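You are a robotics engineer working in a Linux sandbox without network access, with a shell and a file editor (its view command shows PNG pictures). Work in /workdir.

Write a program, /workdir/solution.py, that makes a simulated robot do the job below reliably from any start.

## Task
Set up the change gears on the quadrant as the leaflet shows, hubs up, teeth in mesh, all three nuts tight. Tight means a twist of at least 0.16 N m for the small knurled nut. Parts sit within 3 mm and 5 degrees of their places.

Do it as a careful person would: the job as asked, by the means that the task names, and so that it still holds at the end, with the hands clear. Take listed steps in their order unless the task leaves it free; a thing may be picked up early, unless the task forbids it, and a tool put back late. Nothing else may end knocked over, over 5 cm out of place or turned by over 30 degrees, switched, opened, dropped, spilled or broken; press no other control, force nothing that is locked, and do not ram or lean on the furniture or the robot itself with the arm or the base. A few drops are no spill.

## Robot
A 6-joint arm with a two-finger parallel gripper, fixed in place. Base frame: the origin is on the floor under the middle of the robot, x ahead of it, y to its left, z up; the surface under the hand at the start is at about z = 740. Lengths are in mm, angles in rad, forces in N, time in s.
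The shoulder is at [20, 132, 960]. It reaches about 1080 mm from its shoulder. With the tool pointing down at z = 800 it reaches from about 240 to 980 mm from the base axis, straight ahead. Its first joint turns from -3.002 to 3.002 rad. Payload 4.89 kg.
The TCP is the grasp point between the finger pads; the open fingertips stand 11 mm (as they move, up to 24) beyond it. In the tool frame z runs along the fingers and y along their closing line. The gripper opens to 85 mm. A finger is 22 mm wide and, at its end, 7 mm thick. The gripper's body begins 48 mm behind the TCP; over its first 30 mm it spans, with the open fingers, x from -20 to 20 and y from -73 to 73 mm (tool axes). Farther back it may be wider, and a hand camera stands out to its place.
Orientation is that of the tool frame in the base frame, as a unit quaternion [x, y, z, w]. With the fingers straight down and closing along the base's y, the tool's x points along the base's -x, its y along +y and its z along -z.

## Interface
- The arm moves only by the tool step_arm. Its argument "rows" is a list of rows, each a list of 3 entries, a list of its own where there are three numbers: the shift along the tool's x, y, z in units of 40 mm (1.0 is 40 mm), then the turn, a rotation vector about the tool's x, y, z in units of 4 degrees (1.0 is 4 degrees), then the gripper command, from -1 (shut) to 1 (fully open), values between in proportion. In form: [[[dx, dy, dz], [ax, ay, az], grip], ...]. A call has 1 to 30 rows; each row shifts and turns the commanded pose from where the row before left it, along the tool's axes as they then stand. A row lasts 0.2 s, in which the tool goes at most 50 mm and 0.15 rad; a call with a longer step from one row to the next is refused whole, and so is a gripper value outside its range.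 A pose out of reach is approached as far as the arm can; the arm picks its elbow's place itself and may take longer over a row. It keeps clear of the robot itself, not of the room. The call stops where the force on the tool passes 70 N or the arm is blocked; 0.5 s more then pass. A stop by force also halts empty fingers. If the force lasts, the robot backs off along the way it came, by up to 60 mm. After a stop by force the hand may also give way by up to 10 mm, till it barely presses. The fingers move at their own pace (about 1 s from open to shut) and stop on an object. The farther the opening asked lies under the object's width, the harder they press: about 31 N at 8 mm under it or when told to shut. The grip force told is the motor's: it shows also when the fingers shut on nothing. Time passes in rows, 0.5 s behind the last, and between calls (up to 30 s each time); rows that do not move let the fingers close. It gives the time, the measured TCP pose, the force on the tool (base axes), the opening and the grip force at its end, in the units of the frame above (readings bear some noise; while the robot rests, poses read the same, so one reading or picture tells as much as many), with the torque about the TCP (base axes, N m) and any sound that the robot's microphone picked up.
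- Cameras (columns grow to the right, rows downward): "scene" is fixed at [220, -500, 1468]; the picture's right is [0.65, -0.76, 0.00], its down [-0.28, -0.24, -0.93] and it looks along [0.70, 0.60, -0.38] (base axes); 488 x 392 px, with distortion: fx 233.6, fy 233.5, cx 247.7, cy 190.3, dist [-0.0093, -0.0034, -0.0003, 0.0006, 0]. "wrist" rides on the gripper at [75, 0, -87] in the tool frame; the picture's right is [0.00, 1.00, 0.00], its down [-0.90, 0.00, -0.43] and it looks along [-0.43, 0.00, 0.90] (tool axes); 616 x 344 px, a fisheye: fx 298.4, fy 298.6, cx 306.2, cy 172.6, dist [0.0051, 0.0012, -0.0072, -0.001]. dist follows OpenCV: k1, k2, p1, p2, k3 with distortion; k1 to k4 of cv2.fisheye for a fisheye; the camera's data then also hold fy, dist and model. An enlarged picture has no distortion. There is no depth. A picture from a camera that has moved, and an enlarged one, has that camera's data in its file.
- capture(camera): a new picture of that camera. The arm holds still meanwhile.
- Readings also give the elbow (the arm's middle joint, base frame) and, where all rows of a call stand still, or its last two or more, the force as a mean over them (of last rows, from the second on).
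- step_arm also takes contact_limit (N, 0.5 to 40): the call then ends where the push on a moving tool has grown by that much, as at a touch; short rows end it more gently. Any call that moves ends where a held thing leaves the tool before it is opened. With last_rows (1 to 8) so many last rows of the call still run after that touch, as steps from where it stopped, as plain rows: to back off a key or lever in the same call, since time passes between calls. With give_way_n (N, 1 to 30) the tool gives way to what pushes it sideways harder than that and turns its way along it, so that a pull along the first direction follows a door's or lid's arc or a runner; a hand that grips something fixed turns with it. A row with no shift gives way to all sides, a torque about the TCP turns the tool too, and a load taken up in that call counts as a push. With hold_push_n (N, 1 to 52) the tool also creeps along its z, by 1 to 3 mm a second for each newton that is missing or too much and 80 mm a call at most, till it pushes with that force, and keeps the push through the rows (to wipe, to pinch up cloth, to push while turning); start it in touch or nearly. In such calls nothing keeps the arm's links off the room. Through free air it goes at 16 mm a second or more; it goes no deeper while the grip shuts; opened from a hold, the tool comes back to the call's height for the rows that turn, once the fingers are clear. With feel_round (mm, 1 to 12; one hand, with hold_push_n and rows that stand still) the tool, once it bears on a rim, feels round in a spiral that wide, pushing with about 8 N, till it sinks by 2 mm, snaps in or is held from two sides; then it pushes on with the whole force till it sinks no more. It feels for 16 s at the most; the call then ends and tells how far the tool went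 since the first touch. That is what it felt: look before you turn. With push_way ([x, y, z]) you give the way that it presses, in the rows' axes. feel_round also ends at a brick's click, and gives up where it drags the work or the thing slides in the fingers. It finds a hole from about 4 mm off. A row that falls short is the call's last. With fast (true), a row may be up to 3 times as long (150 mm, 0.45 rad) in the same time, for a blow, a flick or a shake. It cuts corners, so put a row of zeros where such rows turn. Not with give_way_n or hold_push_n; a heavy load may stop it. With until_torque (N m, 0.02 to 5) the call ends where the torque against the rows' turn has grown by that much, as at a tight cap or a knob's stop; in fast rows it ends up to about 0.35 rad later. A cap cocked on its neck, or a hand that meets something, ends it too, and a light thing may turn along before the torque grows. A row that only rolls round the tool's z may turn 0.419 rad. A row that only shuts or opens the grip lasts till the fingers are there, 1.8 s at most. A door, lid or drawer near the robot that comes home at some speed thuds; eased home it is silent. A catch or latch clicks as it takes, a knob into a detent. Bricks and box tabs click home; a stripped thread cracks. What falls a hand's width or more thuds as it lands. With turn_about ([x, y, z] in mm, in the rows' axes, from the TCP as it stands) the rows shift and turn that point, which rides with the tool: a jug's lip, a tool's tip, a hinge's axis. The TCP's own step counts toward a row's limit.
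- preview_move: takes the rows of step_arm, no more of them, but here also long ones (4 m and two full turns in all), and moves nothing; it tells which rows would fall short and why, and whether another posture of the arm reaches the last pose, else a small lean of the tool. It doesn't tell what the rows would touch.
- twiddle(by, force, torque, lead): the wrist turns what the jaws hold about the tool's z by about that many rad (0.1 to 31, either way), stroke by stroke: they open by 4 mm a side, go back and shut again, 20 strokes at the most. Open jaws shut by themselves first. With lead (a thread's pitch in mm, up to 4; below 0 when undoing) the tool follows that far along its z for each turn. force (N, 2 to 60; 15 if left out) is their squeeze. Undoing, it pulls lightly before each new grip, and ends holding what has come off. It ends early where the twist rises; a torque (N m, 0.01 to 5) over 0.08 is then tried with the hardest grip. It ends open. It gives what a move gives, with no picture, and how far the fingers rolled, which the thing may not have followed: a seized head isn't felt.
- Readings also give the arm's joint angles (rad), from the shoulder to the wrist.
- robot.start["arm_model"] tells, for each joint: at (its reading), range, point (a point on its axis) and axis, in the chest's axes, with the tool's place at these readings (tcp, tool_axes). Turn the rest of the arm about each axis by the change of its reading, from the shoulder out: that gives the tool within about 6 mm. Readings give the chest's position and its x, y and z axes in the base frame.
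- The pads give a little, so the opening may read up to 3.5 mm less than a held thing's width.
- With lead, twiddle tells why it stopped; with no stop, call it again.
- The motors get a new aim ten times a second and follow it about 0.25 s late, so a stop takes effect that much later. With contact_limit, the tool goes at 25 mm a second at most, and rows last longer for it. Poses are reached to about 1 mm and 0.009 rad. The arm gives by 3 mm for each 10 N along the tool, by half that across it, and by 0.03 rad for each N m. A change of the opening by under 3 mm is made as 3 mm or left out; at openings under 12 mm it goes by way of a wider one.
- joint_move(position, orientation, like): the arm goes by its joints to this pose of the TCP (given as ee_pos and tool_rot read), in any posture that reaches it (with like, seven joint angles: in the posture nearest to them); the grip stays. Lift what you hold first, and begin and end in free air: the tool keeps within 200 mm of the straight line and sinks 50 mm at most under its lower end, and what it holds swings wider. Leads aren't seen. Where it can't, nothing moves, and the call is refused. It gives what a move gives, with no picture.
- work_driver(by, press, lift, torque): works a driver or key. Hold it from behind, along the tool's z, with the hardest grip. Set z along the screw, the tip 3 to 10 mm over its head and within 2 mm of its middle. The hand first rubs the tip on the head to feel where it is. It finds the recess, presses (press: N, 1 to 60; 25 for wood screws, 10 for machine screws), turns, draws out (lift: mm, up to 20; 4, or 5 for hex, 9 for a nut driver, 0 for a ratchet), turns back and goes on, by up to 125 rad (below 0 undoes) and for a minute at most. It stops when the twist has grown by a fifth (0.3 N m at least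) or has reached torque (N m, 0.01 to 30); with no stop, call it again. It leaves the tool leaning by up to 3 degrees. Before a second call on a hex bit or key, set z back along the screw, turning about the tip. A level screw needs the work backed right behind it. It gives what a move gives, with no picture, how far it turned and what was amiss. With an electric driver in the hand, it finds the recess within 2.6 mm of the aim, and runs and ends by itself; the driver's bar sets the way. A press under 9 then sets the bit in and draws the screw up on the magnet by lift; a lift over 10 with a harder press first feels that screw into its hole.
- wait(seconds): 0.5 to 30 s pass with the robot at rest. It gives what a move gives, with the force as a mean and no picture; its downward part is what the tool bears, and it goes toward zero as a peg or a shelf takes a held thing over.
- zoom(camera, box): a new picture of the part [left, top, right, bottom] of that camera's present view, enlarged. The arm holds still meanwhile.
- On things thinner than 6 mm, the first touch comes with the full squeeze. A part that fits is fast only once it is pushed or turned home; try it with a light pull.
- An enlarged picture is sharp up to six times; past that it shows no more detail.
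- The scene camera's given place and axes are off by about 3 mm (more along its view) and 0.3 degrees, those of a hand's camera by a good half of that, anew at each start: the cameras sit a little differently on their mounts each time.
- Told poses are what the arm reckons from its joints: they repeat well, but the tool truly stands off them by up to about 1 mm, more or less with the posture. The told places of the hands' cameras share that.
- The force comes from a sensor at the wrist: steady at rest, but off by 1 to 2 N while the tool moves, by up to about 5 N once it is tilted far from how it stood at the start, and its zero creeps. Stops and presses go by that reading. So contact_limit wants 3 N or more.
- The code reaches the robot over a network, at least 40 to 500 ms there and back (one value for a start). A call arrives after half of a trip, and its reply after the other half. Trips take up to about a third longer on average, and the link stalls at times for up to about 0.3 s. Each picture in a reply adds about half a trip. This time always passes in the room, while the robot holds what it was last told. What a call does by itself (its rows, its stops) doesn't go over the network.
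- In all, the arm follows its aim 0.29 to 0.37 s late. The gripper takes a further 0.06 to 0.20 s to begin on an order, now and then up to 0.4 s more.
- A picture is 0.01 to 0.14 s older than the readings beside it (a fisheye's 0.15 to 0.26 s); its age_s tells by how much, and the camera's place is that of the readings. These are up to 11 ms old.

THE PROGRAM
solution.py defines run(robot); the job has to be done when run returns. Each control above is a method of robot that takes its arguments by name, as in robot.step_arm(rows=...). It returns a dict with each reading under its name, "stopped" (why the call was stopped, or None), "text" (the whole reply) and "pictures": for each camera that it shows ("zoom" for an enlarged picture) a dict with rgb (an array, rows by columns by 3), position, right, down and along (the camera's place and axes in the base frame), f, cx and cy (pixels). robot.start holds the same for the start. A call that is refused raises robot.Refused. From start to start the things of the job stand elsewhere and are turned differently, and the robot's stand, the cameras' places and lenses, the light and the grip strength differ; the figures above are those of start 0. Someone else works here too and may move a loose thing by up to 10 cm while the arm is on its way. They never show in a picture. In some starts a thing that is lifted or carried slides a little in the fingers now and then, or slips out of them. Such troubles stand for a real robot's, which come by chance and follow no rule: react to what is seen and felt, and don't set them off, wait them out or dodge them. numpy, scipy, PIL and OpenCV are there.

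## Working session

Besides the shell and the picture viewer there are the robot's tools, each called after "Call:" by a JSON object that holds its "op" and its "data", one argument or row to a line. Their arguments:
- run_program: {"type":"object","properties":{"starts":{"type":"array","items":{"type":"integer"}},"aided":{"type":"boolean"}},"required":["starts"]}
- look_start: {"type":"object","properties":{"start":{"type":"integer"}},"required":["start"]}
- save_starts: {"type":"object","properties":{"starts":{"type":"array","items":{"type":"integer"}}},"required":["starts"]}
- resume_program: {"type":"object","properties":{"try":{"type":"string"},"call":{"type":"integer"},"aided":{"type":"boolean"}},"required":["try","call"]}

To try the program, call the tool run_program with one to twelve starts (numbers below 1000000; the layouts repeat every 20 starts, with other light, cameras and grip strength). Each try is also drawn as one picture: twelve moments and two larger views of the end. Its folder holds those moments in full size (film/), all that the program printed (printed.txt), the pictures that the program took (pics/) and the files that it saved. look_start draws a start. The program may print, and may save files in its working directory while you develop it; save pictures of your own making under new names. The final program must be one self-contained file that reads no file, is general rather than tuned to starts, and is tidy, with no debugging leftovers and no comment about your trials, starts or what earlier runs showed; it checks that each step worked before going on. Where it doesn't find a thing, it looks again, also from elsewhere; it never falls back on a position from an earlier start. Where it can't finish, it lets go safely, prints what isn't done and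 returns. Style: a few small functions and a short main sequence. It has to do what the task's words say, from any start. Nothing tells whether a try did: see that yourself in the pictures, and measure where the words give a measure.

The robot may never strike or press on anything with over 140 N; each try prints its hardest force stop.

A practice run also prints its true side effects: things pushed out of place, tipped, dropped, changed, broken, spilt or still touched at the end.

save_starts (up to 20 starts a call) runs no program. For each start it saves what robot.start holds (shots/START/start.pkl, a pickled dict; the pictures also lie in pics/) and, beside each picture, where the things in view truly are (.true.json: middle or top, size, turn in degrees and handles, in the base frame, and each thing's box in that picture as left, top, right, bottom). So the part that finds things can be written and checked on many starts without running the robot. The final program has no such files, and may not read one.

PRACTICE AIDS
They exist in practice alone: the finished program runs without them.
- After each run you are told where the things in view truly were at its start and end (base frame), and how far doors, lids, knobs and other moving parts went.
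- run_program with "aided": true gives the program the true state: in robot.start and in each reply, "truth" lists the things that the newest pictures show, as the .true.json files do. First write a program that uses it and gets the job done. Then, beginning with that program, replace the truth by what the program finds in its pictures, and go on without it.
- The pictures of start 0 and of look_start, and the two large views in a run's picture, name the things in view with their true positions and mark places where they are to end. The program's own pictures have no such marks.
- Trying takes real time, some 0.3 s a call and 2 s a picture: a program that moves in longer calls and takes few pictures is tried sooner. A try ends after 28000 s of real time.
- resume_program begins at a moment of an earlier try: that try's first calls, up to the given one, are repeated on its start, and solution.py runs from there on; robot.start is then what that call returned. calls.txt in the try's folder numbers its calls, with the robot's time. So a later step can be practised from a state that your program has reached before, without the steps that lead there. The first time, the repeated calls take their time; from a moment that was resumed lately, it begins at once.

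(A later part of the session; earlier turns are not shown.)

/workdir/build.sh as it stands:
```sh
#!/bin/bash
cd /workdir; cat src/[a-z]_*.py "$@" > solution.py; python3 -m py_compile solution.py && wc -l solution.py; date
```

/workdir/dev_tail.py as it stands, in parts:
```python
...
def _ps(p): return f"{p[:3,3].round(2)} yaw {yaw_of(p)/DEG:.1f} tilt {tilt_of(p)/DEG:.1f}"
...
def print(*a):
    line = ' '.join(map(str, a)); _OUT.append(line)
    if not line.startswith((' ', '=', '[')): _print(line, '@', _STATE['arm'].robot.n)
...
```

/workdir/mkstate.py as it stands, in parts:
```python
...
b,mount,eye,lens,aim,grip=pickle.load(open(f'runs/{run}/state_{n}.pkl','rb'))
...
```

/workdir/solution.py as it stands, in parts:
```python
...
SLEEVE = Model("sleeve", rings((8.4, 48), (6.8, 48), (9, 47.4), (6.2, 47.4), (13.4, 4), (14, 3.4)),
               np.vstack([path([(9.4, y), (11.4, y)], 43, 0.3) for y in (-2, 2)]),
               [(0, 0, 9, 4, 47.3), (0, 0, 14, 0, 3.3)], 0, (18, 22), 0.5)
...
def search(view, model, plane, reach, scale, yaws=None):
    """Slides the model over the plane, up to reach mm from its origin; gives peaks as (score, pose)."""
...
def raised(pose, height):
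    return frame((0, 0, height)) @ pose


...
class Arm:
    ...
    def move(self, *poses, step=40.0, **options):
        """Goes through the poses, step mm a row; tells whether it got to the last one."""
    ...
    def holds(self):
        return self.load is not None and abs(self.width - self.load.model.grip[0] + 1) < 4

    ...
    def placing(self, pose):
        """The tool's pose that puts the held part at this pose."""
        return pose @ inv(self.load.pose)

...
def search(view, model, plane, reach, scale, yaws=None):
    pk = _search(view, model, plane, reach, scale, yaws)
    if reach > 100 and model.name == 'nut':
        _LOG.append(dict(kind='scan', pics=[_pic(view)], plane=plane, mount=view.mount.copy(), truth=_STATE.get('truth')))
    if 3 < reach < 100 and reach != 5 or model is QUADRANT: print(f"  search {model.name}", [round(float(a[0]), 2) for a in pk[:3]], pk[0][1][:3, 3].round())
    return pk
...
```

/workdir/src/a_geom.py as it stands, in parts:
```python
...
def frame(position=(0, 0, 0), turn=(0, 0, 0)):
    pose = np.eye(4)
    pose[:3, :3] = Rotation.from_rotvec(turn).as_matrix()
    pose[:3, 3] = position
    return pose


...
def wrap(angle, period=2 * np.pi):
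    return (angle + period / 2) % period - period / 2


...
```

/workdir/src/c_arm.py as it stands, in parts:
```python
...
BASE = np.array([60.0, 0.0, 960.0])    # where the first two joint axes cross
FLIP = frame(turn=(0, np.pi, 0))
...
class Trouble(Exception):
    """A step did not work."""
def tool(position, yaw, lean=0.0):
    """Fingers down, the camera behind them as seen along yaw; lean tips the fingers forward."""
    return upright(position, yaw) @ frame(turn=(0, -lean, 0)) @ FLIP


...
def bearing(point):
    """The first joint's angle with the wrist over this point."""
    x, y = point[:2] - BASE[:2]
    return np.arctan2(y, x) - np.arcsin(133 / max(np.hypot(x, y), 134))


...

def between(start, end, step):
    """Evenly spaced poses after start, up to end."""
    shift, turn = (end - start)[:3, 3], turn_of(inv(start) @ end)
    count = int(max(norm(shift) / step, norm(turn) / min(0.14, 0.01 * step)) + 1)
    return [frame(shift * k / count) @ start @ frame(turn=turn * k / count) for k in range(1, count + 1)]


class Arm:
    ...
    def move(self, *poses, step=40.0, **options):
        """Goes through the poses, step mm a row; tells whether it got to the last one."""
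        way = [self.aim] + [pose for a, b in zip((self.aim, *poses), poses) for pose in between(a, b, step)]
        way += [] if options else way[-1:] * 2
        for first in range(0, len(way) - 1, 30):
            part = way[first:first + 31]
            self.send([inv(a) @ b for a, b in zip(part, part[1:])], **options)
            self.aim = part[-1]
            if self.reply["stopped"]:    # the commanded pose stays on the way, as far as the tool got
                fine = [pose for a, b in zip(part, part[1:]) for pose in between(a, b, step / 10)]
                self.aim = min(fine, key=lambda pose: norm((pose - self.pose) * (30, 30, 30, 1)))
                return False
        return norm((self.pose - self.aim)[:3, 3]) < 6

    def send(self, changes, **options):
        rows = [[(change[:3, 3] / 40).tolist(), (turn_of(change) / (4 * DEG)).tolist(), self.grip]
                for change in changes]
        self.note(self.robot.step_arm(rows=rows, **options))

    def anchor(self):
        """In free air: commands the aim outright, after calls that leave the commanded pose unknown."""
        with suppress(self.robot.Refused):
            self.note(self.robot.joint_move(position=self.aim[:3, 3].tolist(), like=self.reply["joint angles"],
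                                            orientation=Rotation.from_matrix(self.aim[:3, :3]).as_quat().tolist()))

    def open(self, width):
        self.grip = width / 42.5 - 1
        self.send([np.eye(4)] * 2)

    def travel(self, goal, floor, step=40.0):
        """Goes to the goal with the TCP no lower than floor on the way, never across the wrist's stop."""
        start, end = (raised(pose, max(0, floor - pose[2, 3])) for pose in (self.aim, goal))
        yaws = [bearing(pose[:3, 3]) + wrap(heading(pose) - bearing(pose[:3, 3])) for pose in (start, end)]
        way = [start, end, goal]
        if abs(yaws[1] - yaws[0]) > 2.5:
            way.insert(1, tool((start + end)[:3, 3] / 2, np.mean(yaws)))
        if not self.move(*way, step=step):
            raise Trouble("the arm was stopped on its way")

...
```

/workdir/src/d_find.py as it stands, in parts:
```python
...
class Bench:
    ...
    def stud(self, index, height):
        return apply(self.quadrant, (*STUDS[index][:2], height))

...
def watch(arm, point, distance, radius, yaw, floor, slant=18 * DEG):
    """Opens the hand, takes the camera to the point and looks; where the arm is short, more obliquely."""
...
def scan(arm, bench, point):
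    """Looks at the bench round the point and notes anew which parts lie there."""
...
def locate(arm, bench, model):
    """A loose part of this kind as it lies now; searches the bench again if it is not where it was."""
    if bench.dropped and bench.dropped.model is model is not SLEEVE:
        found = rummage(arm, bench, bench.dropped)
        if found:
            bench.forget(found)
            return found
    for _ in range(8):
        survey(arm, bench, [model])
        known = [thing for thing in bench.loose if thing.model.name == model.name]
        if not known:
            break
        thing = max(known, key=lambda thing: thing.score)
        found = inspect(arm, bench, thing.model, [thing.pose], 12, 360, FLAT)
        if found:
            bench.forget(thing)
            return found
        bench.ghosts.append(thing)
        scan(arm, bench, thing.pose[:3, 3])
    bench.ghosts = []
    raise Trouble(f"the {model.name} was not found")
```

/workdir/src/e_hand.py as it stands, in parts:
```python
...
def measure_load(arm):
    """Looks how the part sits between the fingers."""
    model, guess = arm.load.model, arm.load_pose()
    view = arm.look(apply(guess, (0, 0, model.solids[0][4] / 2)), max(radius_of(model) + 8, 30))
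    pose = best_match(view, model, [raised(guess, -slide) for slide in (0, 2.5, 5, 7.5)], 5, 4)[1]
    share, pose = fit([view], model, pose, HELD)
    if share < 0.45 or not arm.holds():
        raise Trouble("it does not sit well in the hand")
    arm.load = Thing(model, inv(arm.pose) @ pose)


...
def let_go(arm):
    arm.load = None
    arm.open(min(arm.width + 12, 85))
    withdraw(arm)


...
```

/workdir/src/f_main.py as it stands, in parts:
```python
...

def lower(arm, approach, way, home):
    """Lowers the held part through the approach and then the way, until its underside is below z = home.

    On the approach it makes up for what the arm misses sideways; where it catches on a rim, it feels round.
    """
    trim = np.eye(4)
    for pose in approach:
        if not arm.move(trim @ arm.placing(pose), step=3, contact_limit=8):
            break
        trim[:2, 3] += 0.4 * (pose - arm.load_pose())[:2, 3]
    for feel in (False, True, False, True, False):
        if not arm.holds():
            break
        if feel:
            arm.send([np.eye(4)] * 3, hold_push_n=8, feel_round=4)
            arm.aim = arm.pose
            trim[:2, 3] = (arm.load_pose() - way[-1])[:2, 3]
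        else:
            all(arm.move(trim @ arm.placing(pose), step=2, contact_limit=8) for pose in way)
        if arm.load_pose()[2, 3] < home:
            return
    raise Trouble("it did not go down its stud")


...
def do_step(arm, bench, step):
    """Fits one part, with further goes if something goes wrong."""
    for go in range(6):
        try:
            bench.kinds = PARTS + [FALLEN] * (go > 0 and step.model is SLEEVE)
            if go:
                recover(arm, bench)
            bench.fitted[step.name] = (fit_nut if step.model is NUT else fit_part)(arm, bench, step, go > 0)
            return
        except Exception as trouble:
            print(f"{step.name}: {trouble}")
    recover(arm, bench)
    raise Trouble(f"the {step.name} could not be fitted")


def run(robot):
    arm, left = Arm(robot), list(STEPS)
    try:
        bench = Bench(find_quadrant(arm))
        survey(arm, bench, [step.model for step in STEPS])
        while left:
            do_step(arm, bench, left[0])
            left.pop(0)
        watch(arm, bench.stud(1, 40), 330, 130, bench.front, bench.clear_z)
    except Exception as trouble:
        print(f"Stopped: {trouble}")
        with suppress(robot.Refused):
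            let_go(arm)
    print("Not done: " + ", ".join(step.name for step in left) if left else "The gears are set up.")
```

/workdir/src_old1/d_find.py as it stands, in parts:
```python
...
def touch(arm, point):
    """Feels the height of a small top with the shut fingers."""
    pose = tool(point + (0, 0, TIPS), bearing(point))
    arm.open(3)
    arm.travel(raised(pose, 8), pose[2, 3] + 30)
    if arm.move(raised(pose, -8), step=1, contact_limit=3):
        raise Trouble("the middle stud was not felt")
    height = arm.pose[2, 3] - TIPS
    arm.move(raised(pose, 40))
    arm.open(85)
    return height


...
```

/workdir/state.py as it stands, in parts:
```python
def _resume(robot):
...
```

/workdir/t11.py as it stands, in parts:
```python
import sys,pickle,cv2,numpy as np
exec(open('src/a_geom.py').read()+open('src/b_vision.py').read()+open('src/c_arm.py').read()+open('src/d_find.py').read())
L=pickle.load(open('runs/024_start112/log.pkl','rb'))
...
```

Call:
{"op": "run_program", "data": {
  "starts": [120,132,133,134,135,136,137,138,139,140,141,142]
}}

```text
start 120: the program ran to its end; ended at 1509 s after 326 calls; force stops 0; side effects: none; picture: runs/035_start120/film.png
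truly, at the start (base frame, mm): keyed sleeve middle [557.0, 531.0, 764.0], turned -141.0 degrees; bright steel gear middle [748.0, 425.0, 751.0], turned -160.0 degrees; black keyed gear middle [697.0, 169.0, 751.0], turned 24.0 degrees; bronze keyed gear middle [548.0, 142.0, 751.0], turned 32.0 degrees; brown fibre gear middle [441.0, 611.0, 751.0], turned -63.0 degrees; small knurled nut middle [474.0, 113.0, 746.0], turned -73.0 degrees; small knurled nut middle [699.0, 31.0, 746.0], turned -20.0 degrees; small knurled nut middle [651.0, 39.0, 746.0], turned 99.0 degrees
truly, at the end (base frame, mm): bright steel gear middle [569.0, 367.0, 779.0], turned -135.0 degrees; black keyed gear middle [590.0, 310.0, 779.0], turned -152.0 degrees; bronze keyed gear middle [590.0, 310.0, 801.0], turned -152.0 degrees; brown fibre gear middle [571.0, 253.0, 801.0], turned -91.0 degrees; small knurled nut middle [590.0, 310.0, 819.0], turned -31.0 degrees; small knurled nut middle [571.0, 253.0, 819.0], turned 7.0 degrees; small knurled nut middle [569.0, 367.0, 797.0], turned 145.0 degrees; leaflet middle [914.0, 287.0, 873.0], turned -91.0 degrees
steel gear: it has been moved @ 78
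The gears are set up. @ 326
DONE @ 326
cpu 80 @ 326

start 132: the program ran to its end; ended at 1244 s after 336 calls; force stops 0; side effects: none; picture: runs/035_start132/film.png
truly, at the start (base frame, mm): keyed sleeve middle [503.0, -274.0, 764.0], turned 137.0 degrees; bright steel gear middle [647.0, -4.0, 751.0], turned 149.0 degrees; black keyed gear middle [778.0, -339.0, 751.0], turned 25.0 degrees; bronze keyed gear middle [722.0, -211.0, 751.0], turned -128.0 degrees; brown fibre gear middle [550.0, -193.0, 751.0], turned 57.0 degrees; small knurled nut middle [707.0, -486.0, 746.0], turned 80.0 degrees; small knurled nut middle [356.0, -563.0, 746.0], turned -71.0 degrees; small knurled nut middle [447.0, -426.0, 746.0], turned -103.0 degrees
truly, at the end (base frame, mm): bright steel gear middle [627.0, -320.0, 779.0], turned 105.0 degrees; black keyed gear middle [601.0, -375.0, 779.0], turned 153.0 degrees; bronze keyed gear middle [601.0, -375.0, 801.0], turned 153.0 degrees; brown fibre gear middle [548.0, -402.0, 801.0], turned 31.0 degrees; small knurled nut middle [601.0, -375.0, 819.0], turned 77.0 degrees; small knurled nut middle [547.0, -402.0, 819.0], turned -31.0 degrees; small knurled nut middle [627.0, -320.0, 797.0], turned -84.0 degrees; leaflet middle [803.0, -612.0, 873.0], turned -140.0 degrees
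sleeve: it has been moved @ 44
The gears are set up. @ 336
DONE @ 336
cpu 105 @ 336

start 133: the program ran to its end; ended at 1203 s after 305 calls; force stops 0; side effects: none; picture: runs/035_start133/film.png
truly, at the start (base frame, mm): keyed sleeve middle [802.0, -383.0, 764.0], turned -153.0 degrees; bright steel gear middle [796.0, -81.0, 751.0], turned 142.0 degrees; black keyed gear middle [535.0, -370.0, 751.0], turned -96.0 degrees; bronze keyed gear middle [890.0, -99.0, 751.0], turned 115.0 degrees; brown fibre gear middle [924.0, -288.0, 751.0], turned -162.0 degrees; small knurled nut middle [616.0, -502.0, 746.0], turned 64.0 degrees; small knurled nut middle [656.0, -249.0, 746.0], turned 15.0 degrees; small knurled nut middle [811.0, -459.0, 746.0], turned 20.0 degrees
truly, at the end (base frame, mm): bright steel gear middle [768.0, -249.0, 779.0], turned 105.0 degrees; black keyed gear middle [743.0, -304.0, 779.0], turned 173.0 degrees; bronze keyed gear middle [743.0, -304.0, 801.0], turned 173.0 degrees; brown fibre gear middle [689.0, -332.0, 801.0], turned 173.0 degrees; small knurled nut middle [689.0, -331.0, 819.0], turned 69.0 degrees; small knurled nut middle [742.0, -304.0, 819.0], turned 34.0 degrees; small knurled nut middle [768.0, -249.0, 797.0], turned 32.0 degrees; leaflet middle [909.0, -570.0, 873.0], turned -138.0 degrees
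The gears are set up. @ 305
DONE @ 305
cpu 52 @ 305

start 134: the program ran to its end; ended at 1422 s after 348 calls; force stops 0; side effects: none; picture: runs/035_start134/film.png
truly, at the start (base frame, mm): keyed sleeve middle [747.0, 72.0, 764.0], turned 45.0 degrees; bright steel gear middle [647.0, 487.0, 751.0], turned -66.0 degrees; black keyed gear middle [754.0, 185.0, 751.0], turned -13.0 degrees; bronze keyed gear middle [502.0, 316.0, 751.0], turned -163.0 degrees; brown fibre gear middle [595.0, 330.0, 751.0], turned 86.0 degrees; small knurled nut middle [491.0, 144.0, 746.0], turned -179.0 degrees; small knurled nut middle [517.0, 98.0, 746.0], turned 75.0 degrees; small knurled nut middle [824.0, -151.0, 746.0], turned 135.0 degrees
truly, at the end (base frame, mm): bright steel gear middle [620.0, 217.0, 779.0], turned -109.0 degrees; black keyed gear middle [640.0, 160.0, 779.0], turned 20.0 degrees; bronze keyed gear middle [640.0, 160.0, 801.0], turned 20.0 degrees; brown fibre gear middle [621.0, 102.0, 801.0], turned 48.0 degrees; small knurled nut middle [640.0, 160.0, 819.0], turned -167.0 degrees; small knurled nut middle [619.0, 217.0, 797.0], turned 92.0 degrees; small knurled nut middle [621.0, 103.0, 819.0], turned 159.0 degrees; leaflet middle [950.0, 154.0, 873.0], turned -96.0 degrees
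steel gear: it has been moved @ 74
The gears are set up. @ 348
DONE @ 348
cpu 104 @ 348

start 135: the program ran to its end; ended at 1169 s after 328 calls; force stops 0; side effects: none; picture: runs/035_start135/film.png
truly, at the start (base frame, mm): keyed sleeve middle [653.0, -507.0, 764.0], turned -64.0 degrees; bright steel gear middle [923.0, -264.0, 751.0], turned 94.0 degrees; black keyed gear middle [829.0, -386.0, 751.0], turned -16.0 degrees; bronze keyed gear middle [603.0, -235.0, 751.0], turned 179.0 degrees; brown fibre gear middle [839.0, -7.0, 751.0], turned 3.0 degrees; small knurled nut middle [790.0, -466.0, 746.0], turned 139.0 degrees; small knurled nut middle [543.0, -407.0, 746.0], turned -48.0 degrees; small knurled nut middle [529.0, -346.0, 746.0], turned 33.0 degrees
truly, at the end (base frame, mm): bright steel gear middle [733.0, -285.0, 779.0], turned 55.0 degrees; black keyed gear middle [707.0, -340.0, 779.0], turned -54.0 degrees; bronze keyed gear middle [707.0, -340.0, 801.0], turned -54.0 degrees; brown fibre gear middle [653.0, -367.0, 801.0], turned -18.0 degrees; small knurled nut middle [653.0, -367.0, 819.0], turned 144.0 degrees; small knurled nut middle [707.0, -340.0, 819.0], turned -46.0 degrees; small knurled nut middle [733.0, -285.0, 797.0], turned 68.0 degrees; leaflet middle [894.0, -590.0, 873.0], turned -142.0 degrees
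steel gear: it has been moved @ 71
steel gear: the arm was stopped on its way @ 75
steel gear: the arm was stopped on its way @ 92
The gears are set up. @ 328
DONE @ 328
cpu 142 @ 328

start 136: the program ran to its end; ended at 1119 s after 309 calls; force stops 0; side effects: none; picture: runs/035_start136/film.png
truly, at the start (base frame, mm): keyed sleeve middle [814.0, -212.0, 764.0], turned -92.0 degrees; bright steel gear middle [782.0, -461.0, 751.0], turned 50.0 degrees; black keyed gear middle [556.0, -511.0, 751.0], turned 91.0 degrees; bronze keyed gear middle [936.0, -150.0, 751.0], turned -47.0 degrees; brown fibre gear middle [879.0, -274.0, 751.0], turned -46.0 degrees; small knurled nut middle [677.0, -244.0, 746.0], turned 111.0 degrees; small knurled nut middle [667.0, -627.0, 746.0], turned 148.0 degrees; small knurled nut middle [608.0, -235.0, 746.0], turned -172.0 degrees
truly, at the end (base frame, mm): bright steel gear middle [733.0, -285.0, 779.0], turned 35.0 degrees; black keyed gear middle [708.0, -340.0, 779.0], turned -60.0 degrees; bronze keyed gear middle [708.0, -340.0, 801.0], turned -60.0 degrees; brown fibre gear middle [654.0, -367.0, 801.0], turned -52.0 degrees; small knurled nut middle [733.0, -285.0, 797.0], turned 112.0 degrees; small knurled nut middle [653.0, -367.0, 819.0], turned 169.0 degrees; small knurled nut middle [707.0, -339.0, 819.0], turned 173.0 degrees; leaflet middle [942.0, -539.0, 873.0], turned -140.0 degrees
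second nut: it has been moved @ 217
The gears are set up. @ 309
DONE @ 309
cpu 63 @ 309

start 137: the program ran to its end; ended at 1360 s after 369 calls; force stops 0; side effects: none; picture: runs/035_start137/film.png
truly, at the start (base frame, mm): keyed sleeve middle [641.0, 392.0, 764.0], turned 12.0 degrees; bright steel gear middle [757.0, 364.0, 751.0], turned 151.0 degrees; black keyed gear middle [629.0, 39.0, 751.0], turned 43.0 degrees; bronze keyed gear middle [469.0, 563.0, 751.0], turned -152.0 degrees; brown fibre gear middle [465.0, 402.0, 751.0], turned 141.0 degrees; small knurled nut middle [773.0, 257.0, 746.0], turned -167.0 degrees; small knurled nut middle [638.0, -161.0, 746.0], turned 153.0 degrees; small knurled nut middle [764.0, 188.0, 746.0], turned 47.0 degrees
truly, at the end (base frame, mm): bright steel gear middle [619.0, 267.0, 779.0], turned 125.0 degrees; black keyed gear middle [640.0, 210.0, 779.0], turned -4.0 degrees; bronze keyed gear middle [640.0, 210.0, 801.0], turned -4.0 degrees; brown fibre gear middle [622.0, 153.0, 801.0], turned 96.0 degrees; small knurled nut middle [640.0, 210.0, 819.0], turned -149.0 degrees; small knurled nut middle [621.0, 153.0, 819.0], turned -153.0 degrees; small knurled nut middle [619.0, 267.0, 797.0], turned 65.0 degrees; leaflet middle [945.0, 249.0, 873.0], turned -91.0 degrees
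bronze gear: the arm was stopped on its way @ 128
The gears are set up. @ 369
DONE @ 369
cpu 195 @ 369

start 138: the program ran to its end; ended at 1264 s after 341 calls; force stops 0; side effects: none; picture: runs/035_start138/film.png
truly, at the start (base frame, mm): keyed sleeve middle [620.0, 573.0, 764.0], turned 178.0 degrees; bright steel gear middle [572.0, 359.0, 751.0], turned -98.0 degrees; black keyed gear middle [640.0, 0.0, 751.0], turned -46.0 degrees; bronze keyed gear middle [759.0, 196.0, 751.0], turned 30.0 degrees; brown fibre gear middle [765.0, 428.0, 751.0], turned -47.0 degrees; small knurled nut middle [666.0, 379.0, 746.0], turned 141.0 degrees; small knurled nut middle [702.0, 260.0, 746.0], turned 139.0 degrees; small knurled nut middle [607.0, -97.0, 746.0], turned -39.0 degrees
truly, at the end (base frame, mm): bright steel gear middle [620.0, 267.0, 779.0], turned -130.0 degrees; black keyed gear middle [640.0, 210.0, 779.0], turned 165.0 degrees; bronze keyed gear middle [640.0, 210.0, 801.0], turned 165.0 degrees; brown fibre gear middle [622.0, 153.0, 801.0], turned -52.0 degrees; small knurled nut middle [640.0, 210.0, 819.0], turned 116.0 degrees; small knurled nut middle [619.0, 267.0, 797.0], turned 154.0 degrees; small knurled nut middle [621.0, 153.0, 819.0], turned 40.0 degrees; leaflet middle [953.0, 263.0, 873.0], turned -90.0 degrees
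black gear: it has been moved @ 101
third nut: the arm was stopped on its way @ 286
The gears are set up. @ 341
DONE @ 341
cpu 113 @ 341

start 139: the program ran to its end; ended at 1100 s after 297 calls; force stops 0; side effects: none; picture: runs/035_start139/film.png
truly, at the start (base frame, mm): keyed sleeve middle [713.0, 398.0, 764.0], turned -171.0 degrees; bright steel gear middle [543.0, 538.0, 751.0], turned 44.0 degrees; black keyed gear middle [782.0, 78.0, 751.0], turned 163.0 degrees; bronze keyed gear middle [762.0, 284.0, 751.0], turned -139.0 degrees; brown fibre gear middle [662.0, 518.0, 751.0], turned -14.0 degrees; small knurled nut middle [702.0, -109.0, 746.0], turned -137.0 degrees; small knurled nut middle [527.0, 264.0, 746.0], turned 136.0 degrees; small knurled nut middle [741.0, 166.0, 746.0], turned -160.0 degrees
truly, at the end (base frame, mm): bright steel gear middle [619.0, 317.0, 779.0], turned -5.0 degrees; black keyed gear middle [640.0, 260.0, 779.0], turned -179.0 degrees; bronze keyed gear middle [640.0, 260.0, 801.0], turned -179.0 degrees; brown fibre gear middle [621.0, 203.0, 801.0], turned -23.0 degrees; small knurled nut middle [619.0, 317.0, 797.0], turned -90.0 degrees; small knurled nut middle [621.0, 203.0, 819.0], turned 144.0 degrees; small knurled nut middle [640.0, 260.0, 819.0], turned -152.0 degrees; leaflet middle [957.0, 255.0, 873.0], turned -89.0 degrees
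The gears are set up. @ 297
DONE @ 297
cpu 75 @ 297

start 140: the program ran to its end; ended at 1165 s after 315 calls; force stops 0; side effects: none; picture: runs/035_start140/film.png
truly, at the start (base frame, mm): keyed sleeve middle [557.0, 531.0, 764.0], turned -141.0 degrees; bright steel gear middle [748.0, 425.0, 751.0], turned -160.0 degrees; black keyed gear middle [697.0, 169.0, 751.0], turned 24.0 degrees; bronze keyed gear middle [548.0, 142.0, 751.0], turned 32.0 degrees; brown fibre gear middle [441.0, 611.0, 751.0], turned -63.0 degrees; small knurled nut middle [474.0, 113.0, 746.0], turned -73.0 degrees; small knurled nut middle [699.0, 31.0, 746.0], turned -20.0 degrees; small knurled nut middle [651.0, 39.0, 746.0], turned 99.0 degrees
truly, at the end (base frame, mm): bright steel gear middle [569.0, 367.0, 779.0], turned -130.0 degrees; black keyed gear middle [590.0, 310.0, 779.0], turned -156.0 degrees; bronze keyed gear middle [590.0, 310.0, 801.0], turned -156.0 degrees; brown fibre gear middle [572.0, 253.0, 801.0], turned -89.0 degrees; small knurled nut middle [571.0, 253.0, 819.0], turned -45.0 degrees; small knurled nut middle [590.0, 310.0, 819.0], turned -2.0 degrees; small knurled nut middle [569.0, 367.0, 797.0], turned 146.0 degrees; leaflet middle [914.0, 287.0, 873.0], turned -91.0 degrees
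second nut: it has been moved @ 224
The gears are set up. @ 315
DONE @ 315
cpu 80 @ 315

start 141: the program ran to its end; ended at 1310 s after 362 calls; force stops 0; side effects: none; picture: runs/035_start141/film.png
truly, at the start (base frame, mm): keyed sleeve middle [821.0, -408.0, 764.0], turned 4.0 degrees; bright steel gear middle [859.0, -204.0, 751.0], turned 82.0 degrees; black keyed gear middle [576.0, -212.0, 751.0], turned 24.0 degrees; bronze keyed gear middle [1066.0, -161.0, 751.0], turned 135.0 degrees; brown fibre gear middle [874.0, 38.0, 751.0], turned -26.0 degrees; small knurled nut middle [717.0, -429.0, 746.0], turned -143.0 degrees; small knurled nut middle [644.0, -272.0, 746.0], turned -148.0 degrees; small knurled nut middle [564.0, -401.0, 746.0], turned -55.0 degrees
truly, at the end (base frame, mm): bright steel gear middle [733.0, -285.0, 779.0], turned 53.0 degrees; black keyed gear middle [707.0, -340.0, 779.0], turned -20.0 degrees; bronze keyed gear middle [707.0, -339.0, 801.0], turned -20.0 degrees; brown fibre gear middle [654.0, -367.0, 801.0], turned -71.0 degrees; small knurled nut middle [653.0, -367.0, 819.0], turned -128.0 degrees; small knurled nut middle [733.0, -285.0, 797.0], turned -149.0 degrees; small knurled nut middle [707.0, -340.0, 819.0], turned -52.0 degrees; leaflet middle [880.0, -608.0, 873.0], turned -132.0 degrees
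bronze gear: the arm was stopped on its way @ 144
third nut: it has been moved @ 310
The gears are set up. @ 362
DONE @ 362
cpu 128 @ 362

start 142: the program ran to its end; ended at 1433 s after 380 calls; force stops 0; side effects: none; picture: runs/035_start142/film.png
truly, at the start (base frame, mm): keyed sleeve middle [527.0, -490.0, 764.0], turned -33.0 degrees; bright steel gear middle [726.0, -287.0, 751.0], turned 134.0 degrees; black keyed gear middle [518.0, -645.0, 751.0], turned -41.0 degrees; bronze keyed gear middle [894.0, -347.0, 751.0], turned -95.0 degrees; brown fibre gear middle [908.0, -206.0, 751.0], turned 18.0 degrees; small knurled nut middle [545.0, -335.0, 746.0], turned 156.0 degrees; small knurled nut middle [582.0, -386.0, 746.0], turned -119.0 degrees; small knurled nut middle [452.0, -546.0, 746.0], turned 117.0 degrees
truly, at the end (base frame, mm): bright steel gear middle [697.0, -391.0, 779.0], turned 115.0 degrees; black keyed gear middle [671.0, -446.0, 779.0], turned -23.0 degrees; bronze keyed gear middle [672.0, -446.0, 801.0], turned -23.0 degrees; brown fibre gear middle [618.0, -473.0, 801.0], turned -7.0 degrees; small knurled nut middle [618.0, -473.0, 819.0], turned 157.0 degrees; small knurled nut middle [672.0, -446.0, 819.0], turned -121.0 degrees; small knurled nut middle [697.0, -391.0, 797.0], turned 140.0 degrees; leaflet middle [800.0, -686.0, 873.0], turned -121.0 degrees
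sleeve: it has been moved @ 44
black gear: the arm was stopped on its way @ 113
brown gear: the arm was stopped on its way @ 197
brown gear: the arm was stopped on its way @ 221
The gears are set up. @ 380
DONE @ 380
cpu 386 @ 380
```

```bash
cd /workdir && sed -n '/===== steel/,/===== black/p' runs/035_start135/out.txt | grep -v "fit#" | cut -c1-330 | sed -n 1,18p; sed -n 69,78p runs/035_start135/calls.txt; cat runs/031_*/out.txt runs/035_*/out.txt | grep -o "stopped[^;]*" | sed 's/row [0-9]*/row/; s/0\.[0-9]*//' | sort | uniq -c; cat runs/031_*/out.txt runs/035_*/out.txt | grep -c feel_round;  cat runs/031_*/out.txt runs/035_*/out.txt | grep -o "heard: [a-z ]*" | sort | uniq -c
```

```text
===== steel gear call 64
  search steel gear [0.78] [ 923. -264.  740.]
  search steel gear [0.9] [ 923. -265.  740.]
  search steel gear [0.03] [ 921. -268.  741.]
steel gear: it has been moved
 [74] t162.7 joint_move {} p[922.9, -264.2, 871.2] F[0.3, 0.0, 0.1] M[-0.01, 0.05, 0.0] w53.2 g0.0 
steel gear: the arm was stopped on its way
 [78] t168.0 joint_move {} p[879.9, -221.6, 1082.4] F[0.6, 0.2, 0.2] M[-0.03, 0.1, -0.01] w85.2 g0.0 
  search steel gear [0.8] [ 956. -204.  740.]
  search steel gear [0.89] [ 956. -205.  740.]
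  search steel gear [0.68] [ 955. -204.  741.]
 [90] t192.0 step_arm {'contact_limit': 6} p[956.2, -204.2, 776.4] F[0.7, -0.3, 1.0] M[0.03, 0.12, 0.01] w41.2 g0.0 
 [91] t193.5 step_arm {} p[955.4, -204.4, 776.9] F[1.2, -0.6, 0.4] M[0.05, 0.16, 0.0] w29.6 g36.7 
 [92] t196.5 step_arm {} p[813.8, -127.3, 811.0] F[0.6, -0.3, 0.3] M[0.06, 0.09, 0.01] w0.0 g8.5 stopped in row 13: the held thing left the tool; the commanded pose is now the measured one
steel gear: the arm was stopped on its way
 [95] t200.8 joint_move {} p[812.8, -127.6, 860.6] F[0.6, -0.2, 0.3] M[0.03, 0.09, -0.02] w12.0 g0.0 
  search steel gear [0.91] [ 825. -136.  737.]
  search steel gear [0.72] [ 825. -136.  741.]
69 155.6 s step_arm
70 158.2 s step_arm
71 158.4 s zoom
72 159.9 s step_arm
73 161.8 s step_arm
74 162.7 s joint_move
75 163.8 s step_arm
76 164.9 s step_arm
77 165.9 s step_arm
78 168.0 s joint_move
    333 stopped in row: TOUCH
     13 stopped in row: the held thing left the tool
     14 stopped on its way
     52 stopped: it turns too hard, or the strokes slip, at about  N m
     69 stopped: the twist at the wrist rose to the torque asked for
0
      2 heard: thud 
```

```bash
cd /workdir && python3 mkstate.py 035_start135 64 "[1]" "" && cat > dev_x.py <<'E'
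def run(robot):
    arm,bench=_resume(robot)
    snd=arm.send
    def send(ch,**o):
        snd(ch,**o); print('rows',len(ch),arm.reply['text'][:900].replace('\n',' | '))
    arm.send=send
    try: scan(arm,bench,arm.pose[:3,3])
    except Trouble as e: print(e)
    print('aim',_ps(arm.aim@FLIP),'pose',_ps(arm.pose@FLIP))
E
./build.sh state.py dev_x.py dev_tail.py
```

```text
1038 solution.py
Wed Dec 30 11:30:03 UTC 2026
```

Call:
{"op": "resume_program", "data": {
  "try": "035_start135",
  "call": 74
}}

```text
start 135: the program ran to its end; ended at 166 s after 3 calls; force stops 0; side effects: none; picture: runs/036_start135/film.png
truly, at the start (base frame, mm): keyed sleeve middle [653.0, -507.0, 764.0], turned -64.0 degrees; bright steel gear middle [923.0, -264.0, 751.0], turned 94.0 degrees; black keyed gear middle [829.0, -386.0, 751.0], turned -16.0 degrees; bronze keyed gear middle [603.0, -235.0, 751.0], turned 179.0 degrees; brown fibre gear middle [839.0, -7.0, 751.0], turned 3.0 degrees; small knurled nut middle [790.0, -466.0, 746.0], turned 139.0 degrees; small knurled nut middle [543.0, -407.0, 746.0], turned -48.0 degrees; small knurled nut middle [529.0, -346.0, 746.0], turned 33.0 degrees
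truly, at the end (base frame, mm): keyed sleeve middle [707.0, -340.0, 788.0], turned -56.0 degrees; bright steel gear middle [955.0, -204.0, 751.0], turned 93.0 degrees; black keyed gear middle [829.0, -386.0, 751.0], turned -16.0 degrees; bronze keyed gear middle [603.0, -235.0, 751.0], turned 179.0 degrees; brown fibre gear middle [839.0, -7.0, 751.0], turned 3.0 degrees; small knurled nut middle [790.0, -466.0, 746.0], turned 139.0 degrees; small knurled nut middle [543.0, -407.0, 746.0], turned -48.0 degrees; small knurled nut middle [529.0, -346.0, 746.0], turned 33.0 degrees; leaflet middle [894.0, -590.0, 873.0], turned -142.0 degrees
rows 8 t: 165.7 | ee_pos: [921.7, -263.8, 925.7] | tool_rot: [0.226, 0.974, 0.0, 0.002] | wrist_force: [0.4, 0.2, 0.0] | ft_torque: [-0.03, 0.07, -0.01] | gripper_width: 85.2 | grasp_force: 0.1 | joint angles: [-0.447, 1.306, 0.0, 0.019, 1.328, 1.569, 0.009] | elbow: [433.2, -171.1, 1072.0] | out of reach, approached as far as the arm can: row 2 (row 2: joint 3 at its end (1 is at the shoulder); short by 10.0 mm and 0.0 rad) | joints allow a turn about the tool's z of: [2.967, -2.967] | chest position: [-0.0, 0.1, 960.2] | chest axes: [[1.0, 0.0, 0.0], [0.0, 1.0, 0.0], [0.0, 0.0, 1.0]] @ 3
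the arm was stopped on its way @ 3
aim [ 879.79 -220.93 1032.67] yaw -45.0 tilt 5.0 pose [ 921.7 -263.8  925.7] yaw -26.1 tilt 0.2 @ 3
DONE @ 3
cpu 1 @ 3
```

```bash
cd /workdir && python3 - <<'E'
def sub(p,old,new):
    s=open(p).read(); assert old in s,(p,old); open(p,'w').write(s.replace(old,new))
sub('src/c_arm.py','''                return False
        return norm((self.pose - self.aim)[:3, 3]) < 6
''','''                return False
            if norm((self.pose - self.aim)[:3, 3]) > 6:
                self.aim = self.pose
                self.anchor()
                return False
        return True
''')
sub('src/c_arm.py','''        """In free air: commands the aim outright,''','''        """Commands the aim outright,''')
sub('src/c_arm.py','''        yaws = [bearing(pose[:3, 3]) + wrap(''','''        if floor > self.aim[2, 3]:
            start = drawn_in(start)
        yaws = [bearing(pose[:3, 3]) + wrap(''')
sub('src/c_arm.py','''def between(start''','''def drawn_in(pose):
    """The pose, moved toward the base if that brings it within reach."""
    inward = (BASE - pose[:3, 3]) * (1, 1, 0)
    return next(filter(reachable, (frame(inward * share) @ pose for share in np.arange(0, 0.1, 0.005))), pose)


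def between(start''')
sub('src/c_arm.py','''raise Trouble("the arm was stopped on its way")''','''raise Trouble(f"the arm did not get through ({self.reply['stopped'] or 'it fell short'})")''')
E
./build.sh state.py dev_x.py dev_tail.py
```

```text
1050 solution.py
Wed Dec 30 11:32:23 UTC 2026
```

Call:
{"op": "resume_program", "data": {
  "try": "035_start135",
  "call": 74
}}

```text
start 135: the program ran to its end; ended at 167 s after 4 calls; force stops 0; side effects: none; picture: runs/037_start135/film.png
truly, at the start (base frame, mm): keyed sleeve middle [653.0, -507.0, 764.0], turned -64.0 degrees; bright steel gear middle [923.0, -264.0, 751.0], turned 94.0 degrees; black keyed gear middle [829.0, -386.0, 751.0], turned -16.0 degrees; bronze keyed gear middle [603.0, -235.0, 751.0], turned 179.0 degrees; brown fibre gear middle [839.0, -7.0, 751.0], turned 3.0 degrees; small knurled nut middle [790.0, -466.0, 746.0], turned 139.0 degrees; small knurled nut middle [543.0, -407.0, 746.0], turned -48.0 degrees; small knurled nut middle [529.0, -346.0, 746.0], turned 33.0 degrees
truly, at the end (base frame, mm): keyed sleeve middle [707.0, -340.0, 788.0], turned -56.0 degrees; bright steel gear middle [955.0, -204.0, 751.0], turned 93.0 degrees; black keyed gear middle [829.0, -386.0, 751.0], turned -16.0 degrees; bronze keyed gear middle [603.0, -235.0, 751.0], turned 179.0 degrees; brown fibre gear middle [839.0, -7.0, 751.0], turned 3.0 degrees; small knurled nut middle [790.0, -466.0, 746.0], turned 139.0 degrees; small knurled nut middle [543.0, -407.0, 746.0], turned -48.0 degrees; small knurled nut middle [529.0, -346.0, 746.0], turned 33.0 degrees; leaflet middle [894.0, -590.0, 873.0], turned -142.0 degrees
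rows 8 t: 166.9 | ee_pos: [879.7, -220.8, 1032.8] | tool_rot: [0.381, 0.924, -0.017, 0.042] | wrist_force: [0.7, 0.0, 0.3] | mean force: [0.6, 0.3, 0.43] | ft_torque: [-0.01, 0.1, -0.01] | gripper_width: 85.2 | grasp_force: 0.0 | joint angles: [-0.412, 0.887, 0.0, 0.592, 1.562, 1.604, 0.368] | elbow: [363.9, -125.9, 1229.2] | joints allow a turn about the tool's z of: [2.618, -3.316] | chest position: [-0.0, 0.1, 960.2] | chest axes: [[1.0, 0.0, 0.0], [0.0, 1.0, 0.0], [0.0, 0.0, 1.0]] @ 3
aim [ 879.79 -220.93 1032.67] yaw -45.0 tilt 5.0 pose [ 879.7 -220.8 1032.8] yaw -44.8 tilt 5.2 @ 4
DONE @ 4
cpu 4 @ 4
```

```bash
cd /workdir && cat > dev_x.py <<'E'
def run(robot):
    arm,bench=_resume(robot)
    arm.travel(tool((600,-300,1000),-0.7),0)
    for d,t in (((0,400,0),0),((0,-400,0),1.3),((-200,300,100),-1.3)):
        goal=frame(d)@arm.aim@frame(turn=(0,0,t)); way=[arm.aim]+between(arm.aim,goal,40)
        arm.send([inv(a)@b for a,b in zip(way,way[1:])]); arm.aim=goal
        print('left',(arm.pose-goal)[:3,3])
E
./build.sh state.py dev_x.py dev_tail.py
```

```text
1048 solution.py
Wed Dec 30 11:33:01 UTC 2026
```

Call:
{"op": "resume_program", "data": {
  "try": "035_start135",
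  "call": 74
}}

```text
start 135: the program ran to its end; ended at 177 s after 6 calls; force stops 0; side effects: none; picture: runs/038_start135/film.png
truly, at the start (base frame, mm): keyed sleeve middle [653.0, -507.0, 764.0], turned -64.0 degrees; bright steel gear middle [923.0, -264.0, 751.0], turned 94.0 degrees; black keyed gear middle [829.0, -386.0, 751.0], turned -16.0 degrees; bronze keyed gear middle [603.0, -235.0, 751.0], turned 179.0 degrees; brown fibre gear middle [839.0, -7.0, 751.0], turned 3.0 degrees; small knurled nut middle [790.0, -466.0, 746.0], turned 139.0 degrees; small knurled nut middle [543.0, -407.0, 746.0], turned -48.0 degrees; small knurled nut middle [529.0, -346.0, 746.0], turned 33.0 degrees
truly, at the end (base frame, mm): keyed sleeve middle [707.0, -340.0, 788.0], turned -56.0 degrees; bright steel gear middle [955.0, -204.0, 751.0], turned 93.0 degrees; black keyed gear middle [829.0, -386.0, 751.0], turned -16.0 degrees; bronze keyed gear middle [603.0, -235.0, 751.0], turned 179.0 degrees; brown fibre gear middle [839.0, -7.0, 751.0], turned 3.0 degrees; small knurled nut middle [790.0, -466.0, 746.0], turned 139.0 degrees; small knurled nut middle [543.0, -407.0, 746.0], turned -48.0 degrees; small knurled nut middle [529.0, -346.0, 746.0], turned 33.0 degrees
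left [0.2 0.1 0.3] @ 4
left [ 0.6 -0.2 -0.4] @ 5
left [-0.8 -0.6  0.4] @ 6
DONE @ 6
cpu 1 @ 6
```

```bash
cd /workdir && python3 - <<'E'
def sub(p,old,new):
    s=open(p).read(); assert old in s,(p,old); open(p,'w').write(s.replace(old,new))
sub('src/d_find.py','if bench.dropped and bench.dropped.model is model is not SLEEVE:','if bench.dropped and bench.dropped.model is model and model is not SLEEVE:')
sub('src/f_main.py','''def lower(arm, approach, way, home):''','''def slide(arm, way, trim):
    """Takes the held part through the poses, shifted by trim, until it touches."""
    for pose in way:
        if not arm.move(trim @ arm.placing(pose), step=2, contact_limit=8):
            return


def lower(arm, approach, way, home):''')
sub('src/f_main.py','''            all(arm.move(trim @ arm.placing(pose), step=2, contact_limit=8) for pose in way)
''','''            slide(arm, way, trim)
''')
sub('src/e_hand.py','''[raised(guess, -slide) for slide in (0, 2.5, 5, 7.5)]''','''[raised(guess, -depth) for depth in (0, 2.5, 5, 7.5)]''')
sub('src/f_main.py','for go in range(6):','for go in range(8):')
sub('src/f_main.py','''        watch(arm, bench.stud(1, 40), 330, 130, bench.front, bench.clear_z)
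''','''        arm.open(85)
        arm.travel(tool(bench.stud(1, 260), bench.front), bench.clear_z)
''')
sub('src/f_main.py','''        with suppress(robot.Refused):
            let_go(arm)
''','''        give_up(arm)
''')
sub('src/f_main.py','''def run(robot):''','''def give_up(arm):
    """Lowers whatever is still held until it touches, and lets go."""
    with suppress(arm.robot.Refused):
        if arm.holds():
            arm.move(raised(arm.aim, -150), step=3, contact_limit=5)
        let_go(arm)


def run(robot):''')
E
./build.sh; python3 - <<'E'
import ast,re
src=open('/workdir/solution.py').read()
t=ast.parse(src)
names=[n.id for n in ast.walk(t) if isinstance(n,ast.Name) and isinstance(n.ctx,ast.Load)]+[n.attr for n in ast.walk(t) if isinstance(n,ast.Attribute) and isinstance(n.ctx,ast.Load)]
defs=[n.name for n in ast.walk(t) if isinstance(n,(ast.FunctionDef,ast.ClassDef))]+[n.id for n in ast.walk(t) if isinstance(n,ast.Name) and isinstance(n.ctx,ast.Store)]+[n.attr for n in ast.walk(t) if isinstance(n,ast.Attribute) and isinstance(n.ctx,ast.Store)]
print('unused',sorted(set(defs)-set(names)))
print('long',[i+1 for i,l in enumerate(src.split('\n')) if len(l)>120])
print([l.strip() for l in src.split('\n') if re.search(r'\bopen\(|pickle|truth|debug|print',l)])
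E
```

```text
958 solution.py
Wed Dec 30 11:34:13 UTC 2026
unused ['_', '__init__', 'run']
long []
['def open(self, width):', 'arm.open(width)', 'It must show at one place from two sides, which a printed picture does not.', 'arm.open(model.grip[0] + PLAY)', 'arm.open(0)', 'arm.open(min(arm.width + 12, 85))', 'arm.open(38)', 'print(f"{step.name}: {trouble}")', 'arm.open(85)', 'print(f"Stopped: {trouble}")', 'print("Not done: " + ", ".join(step.name for step in left) if left else "The gears are set up.")']
```

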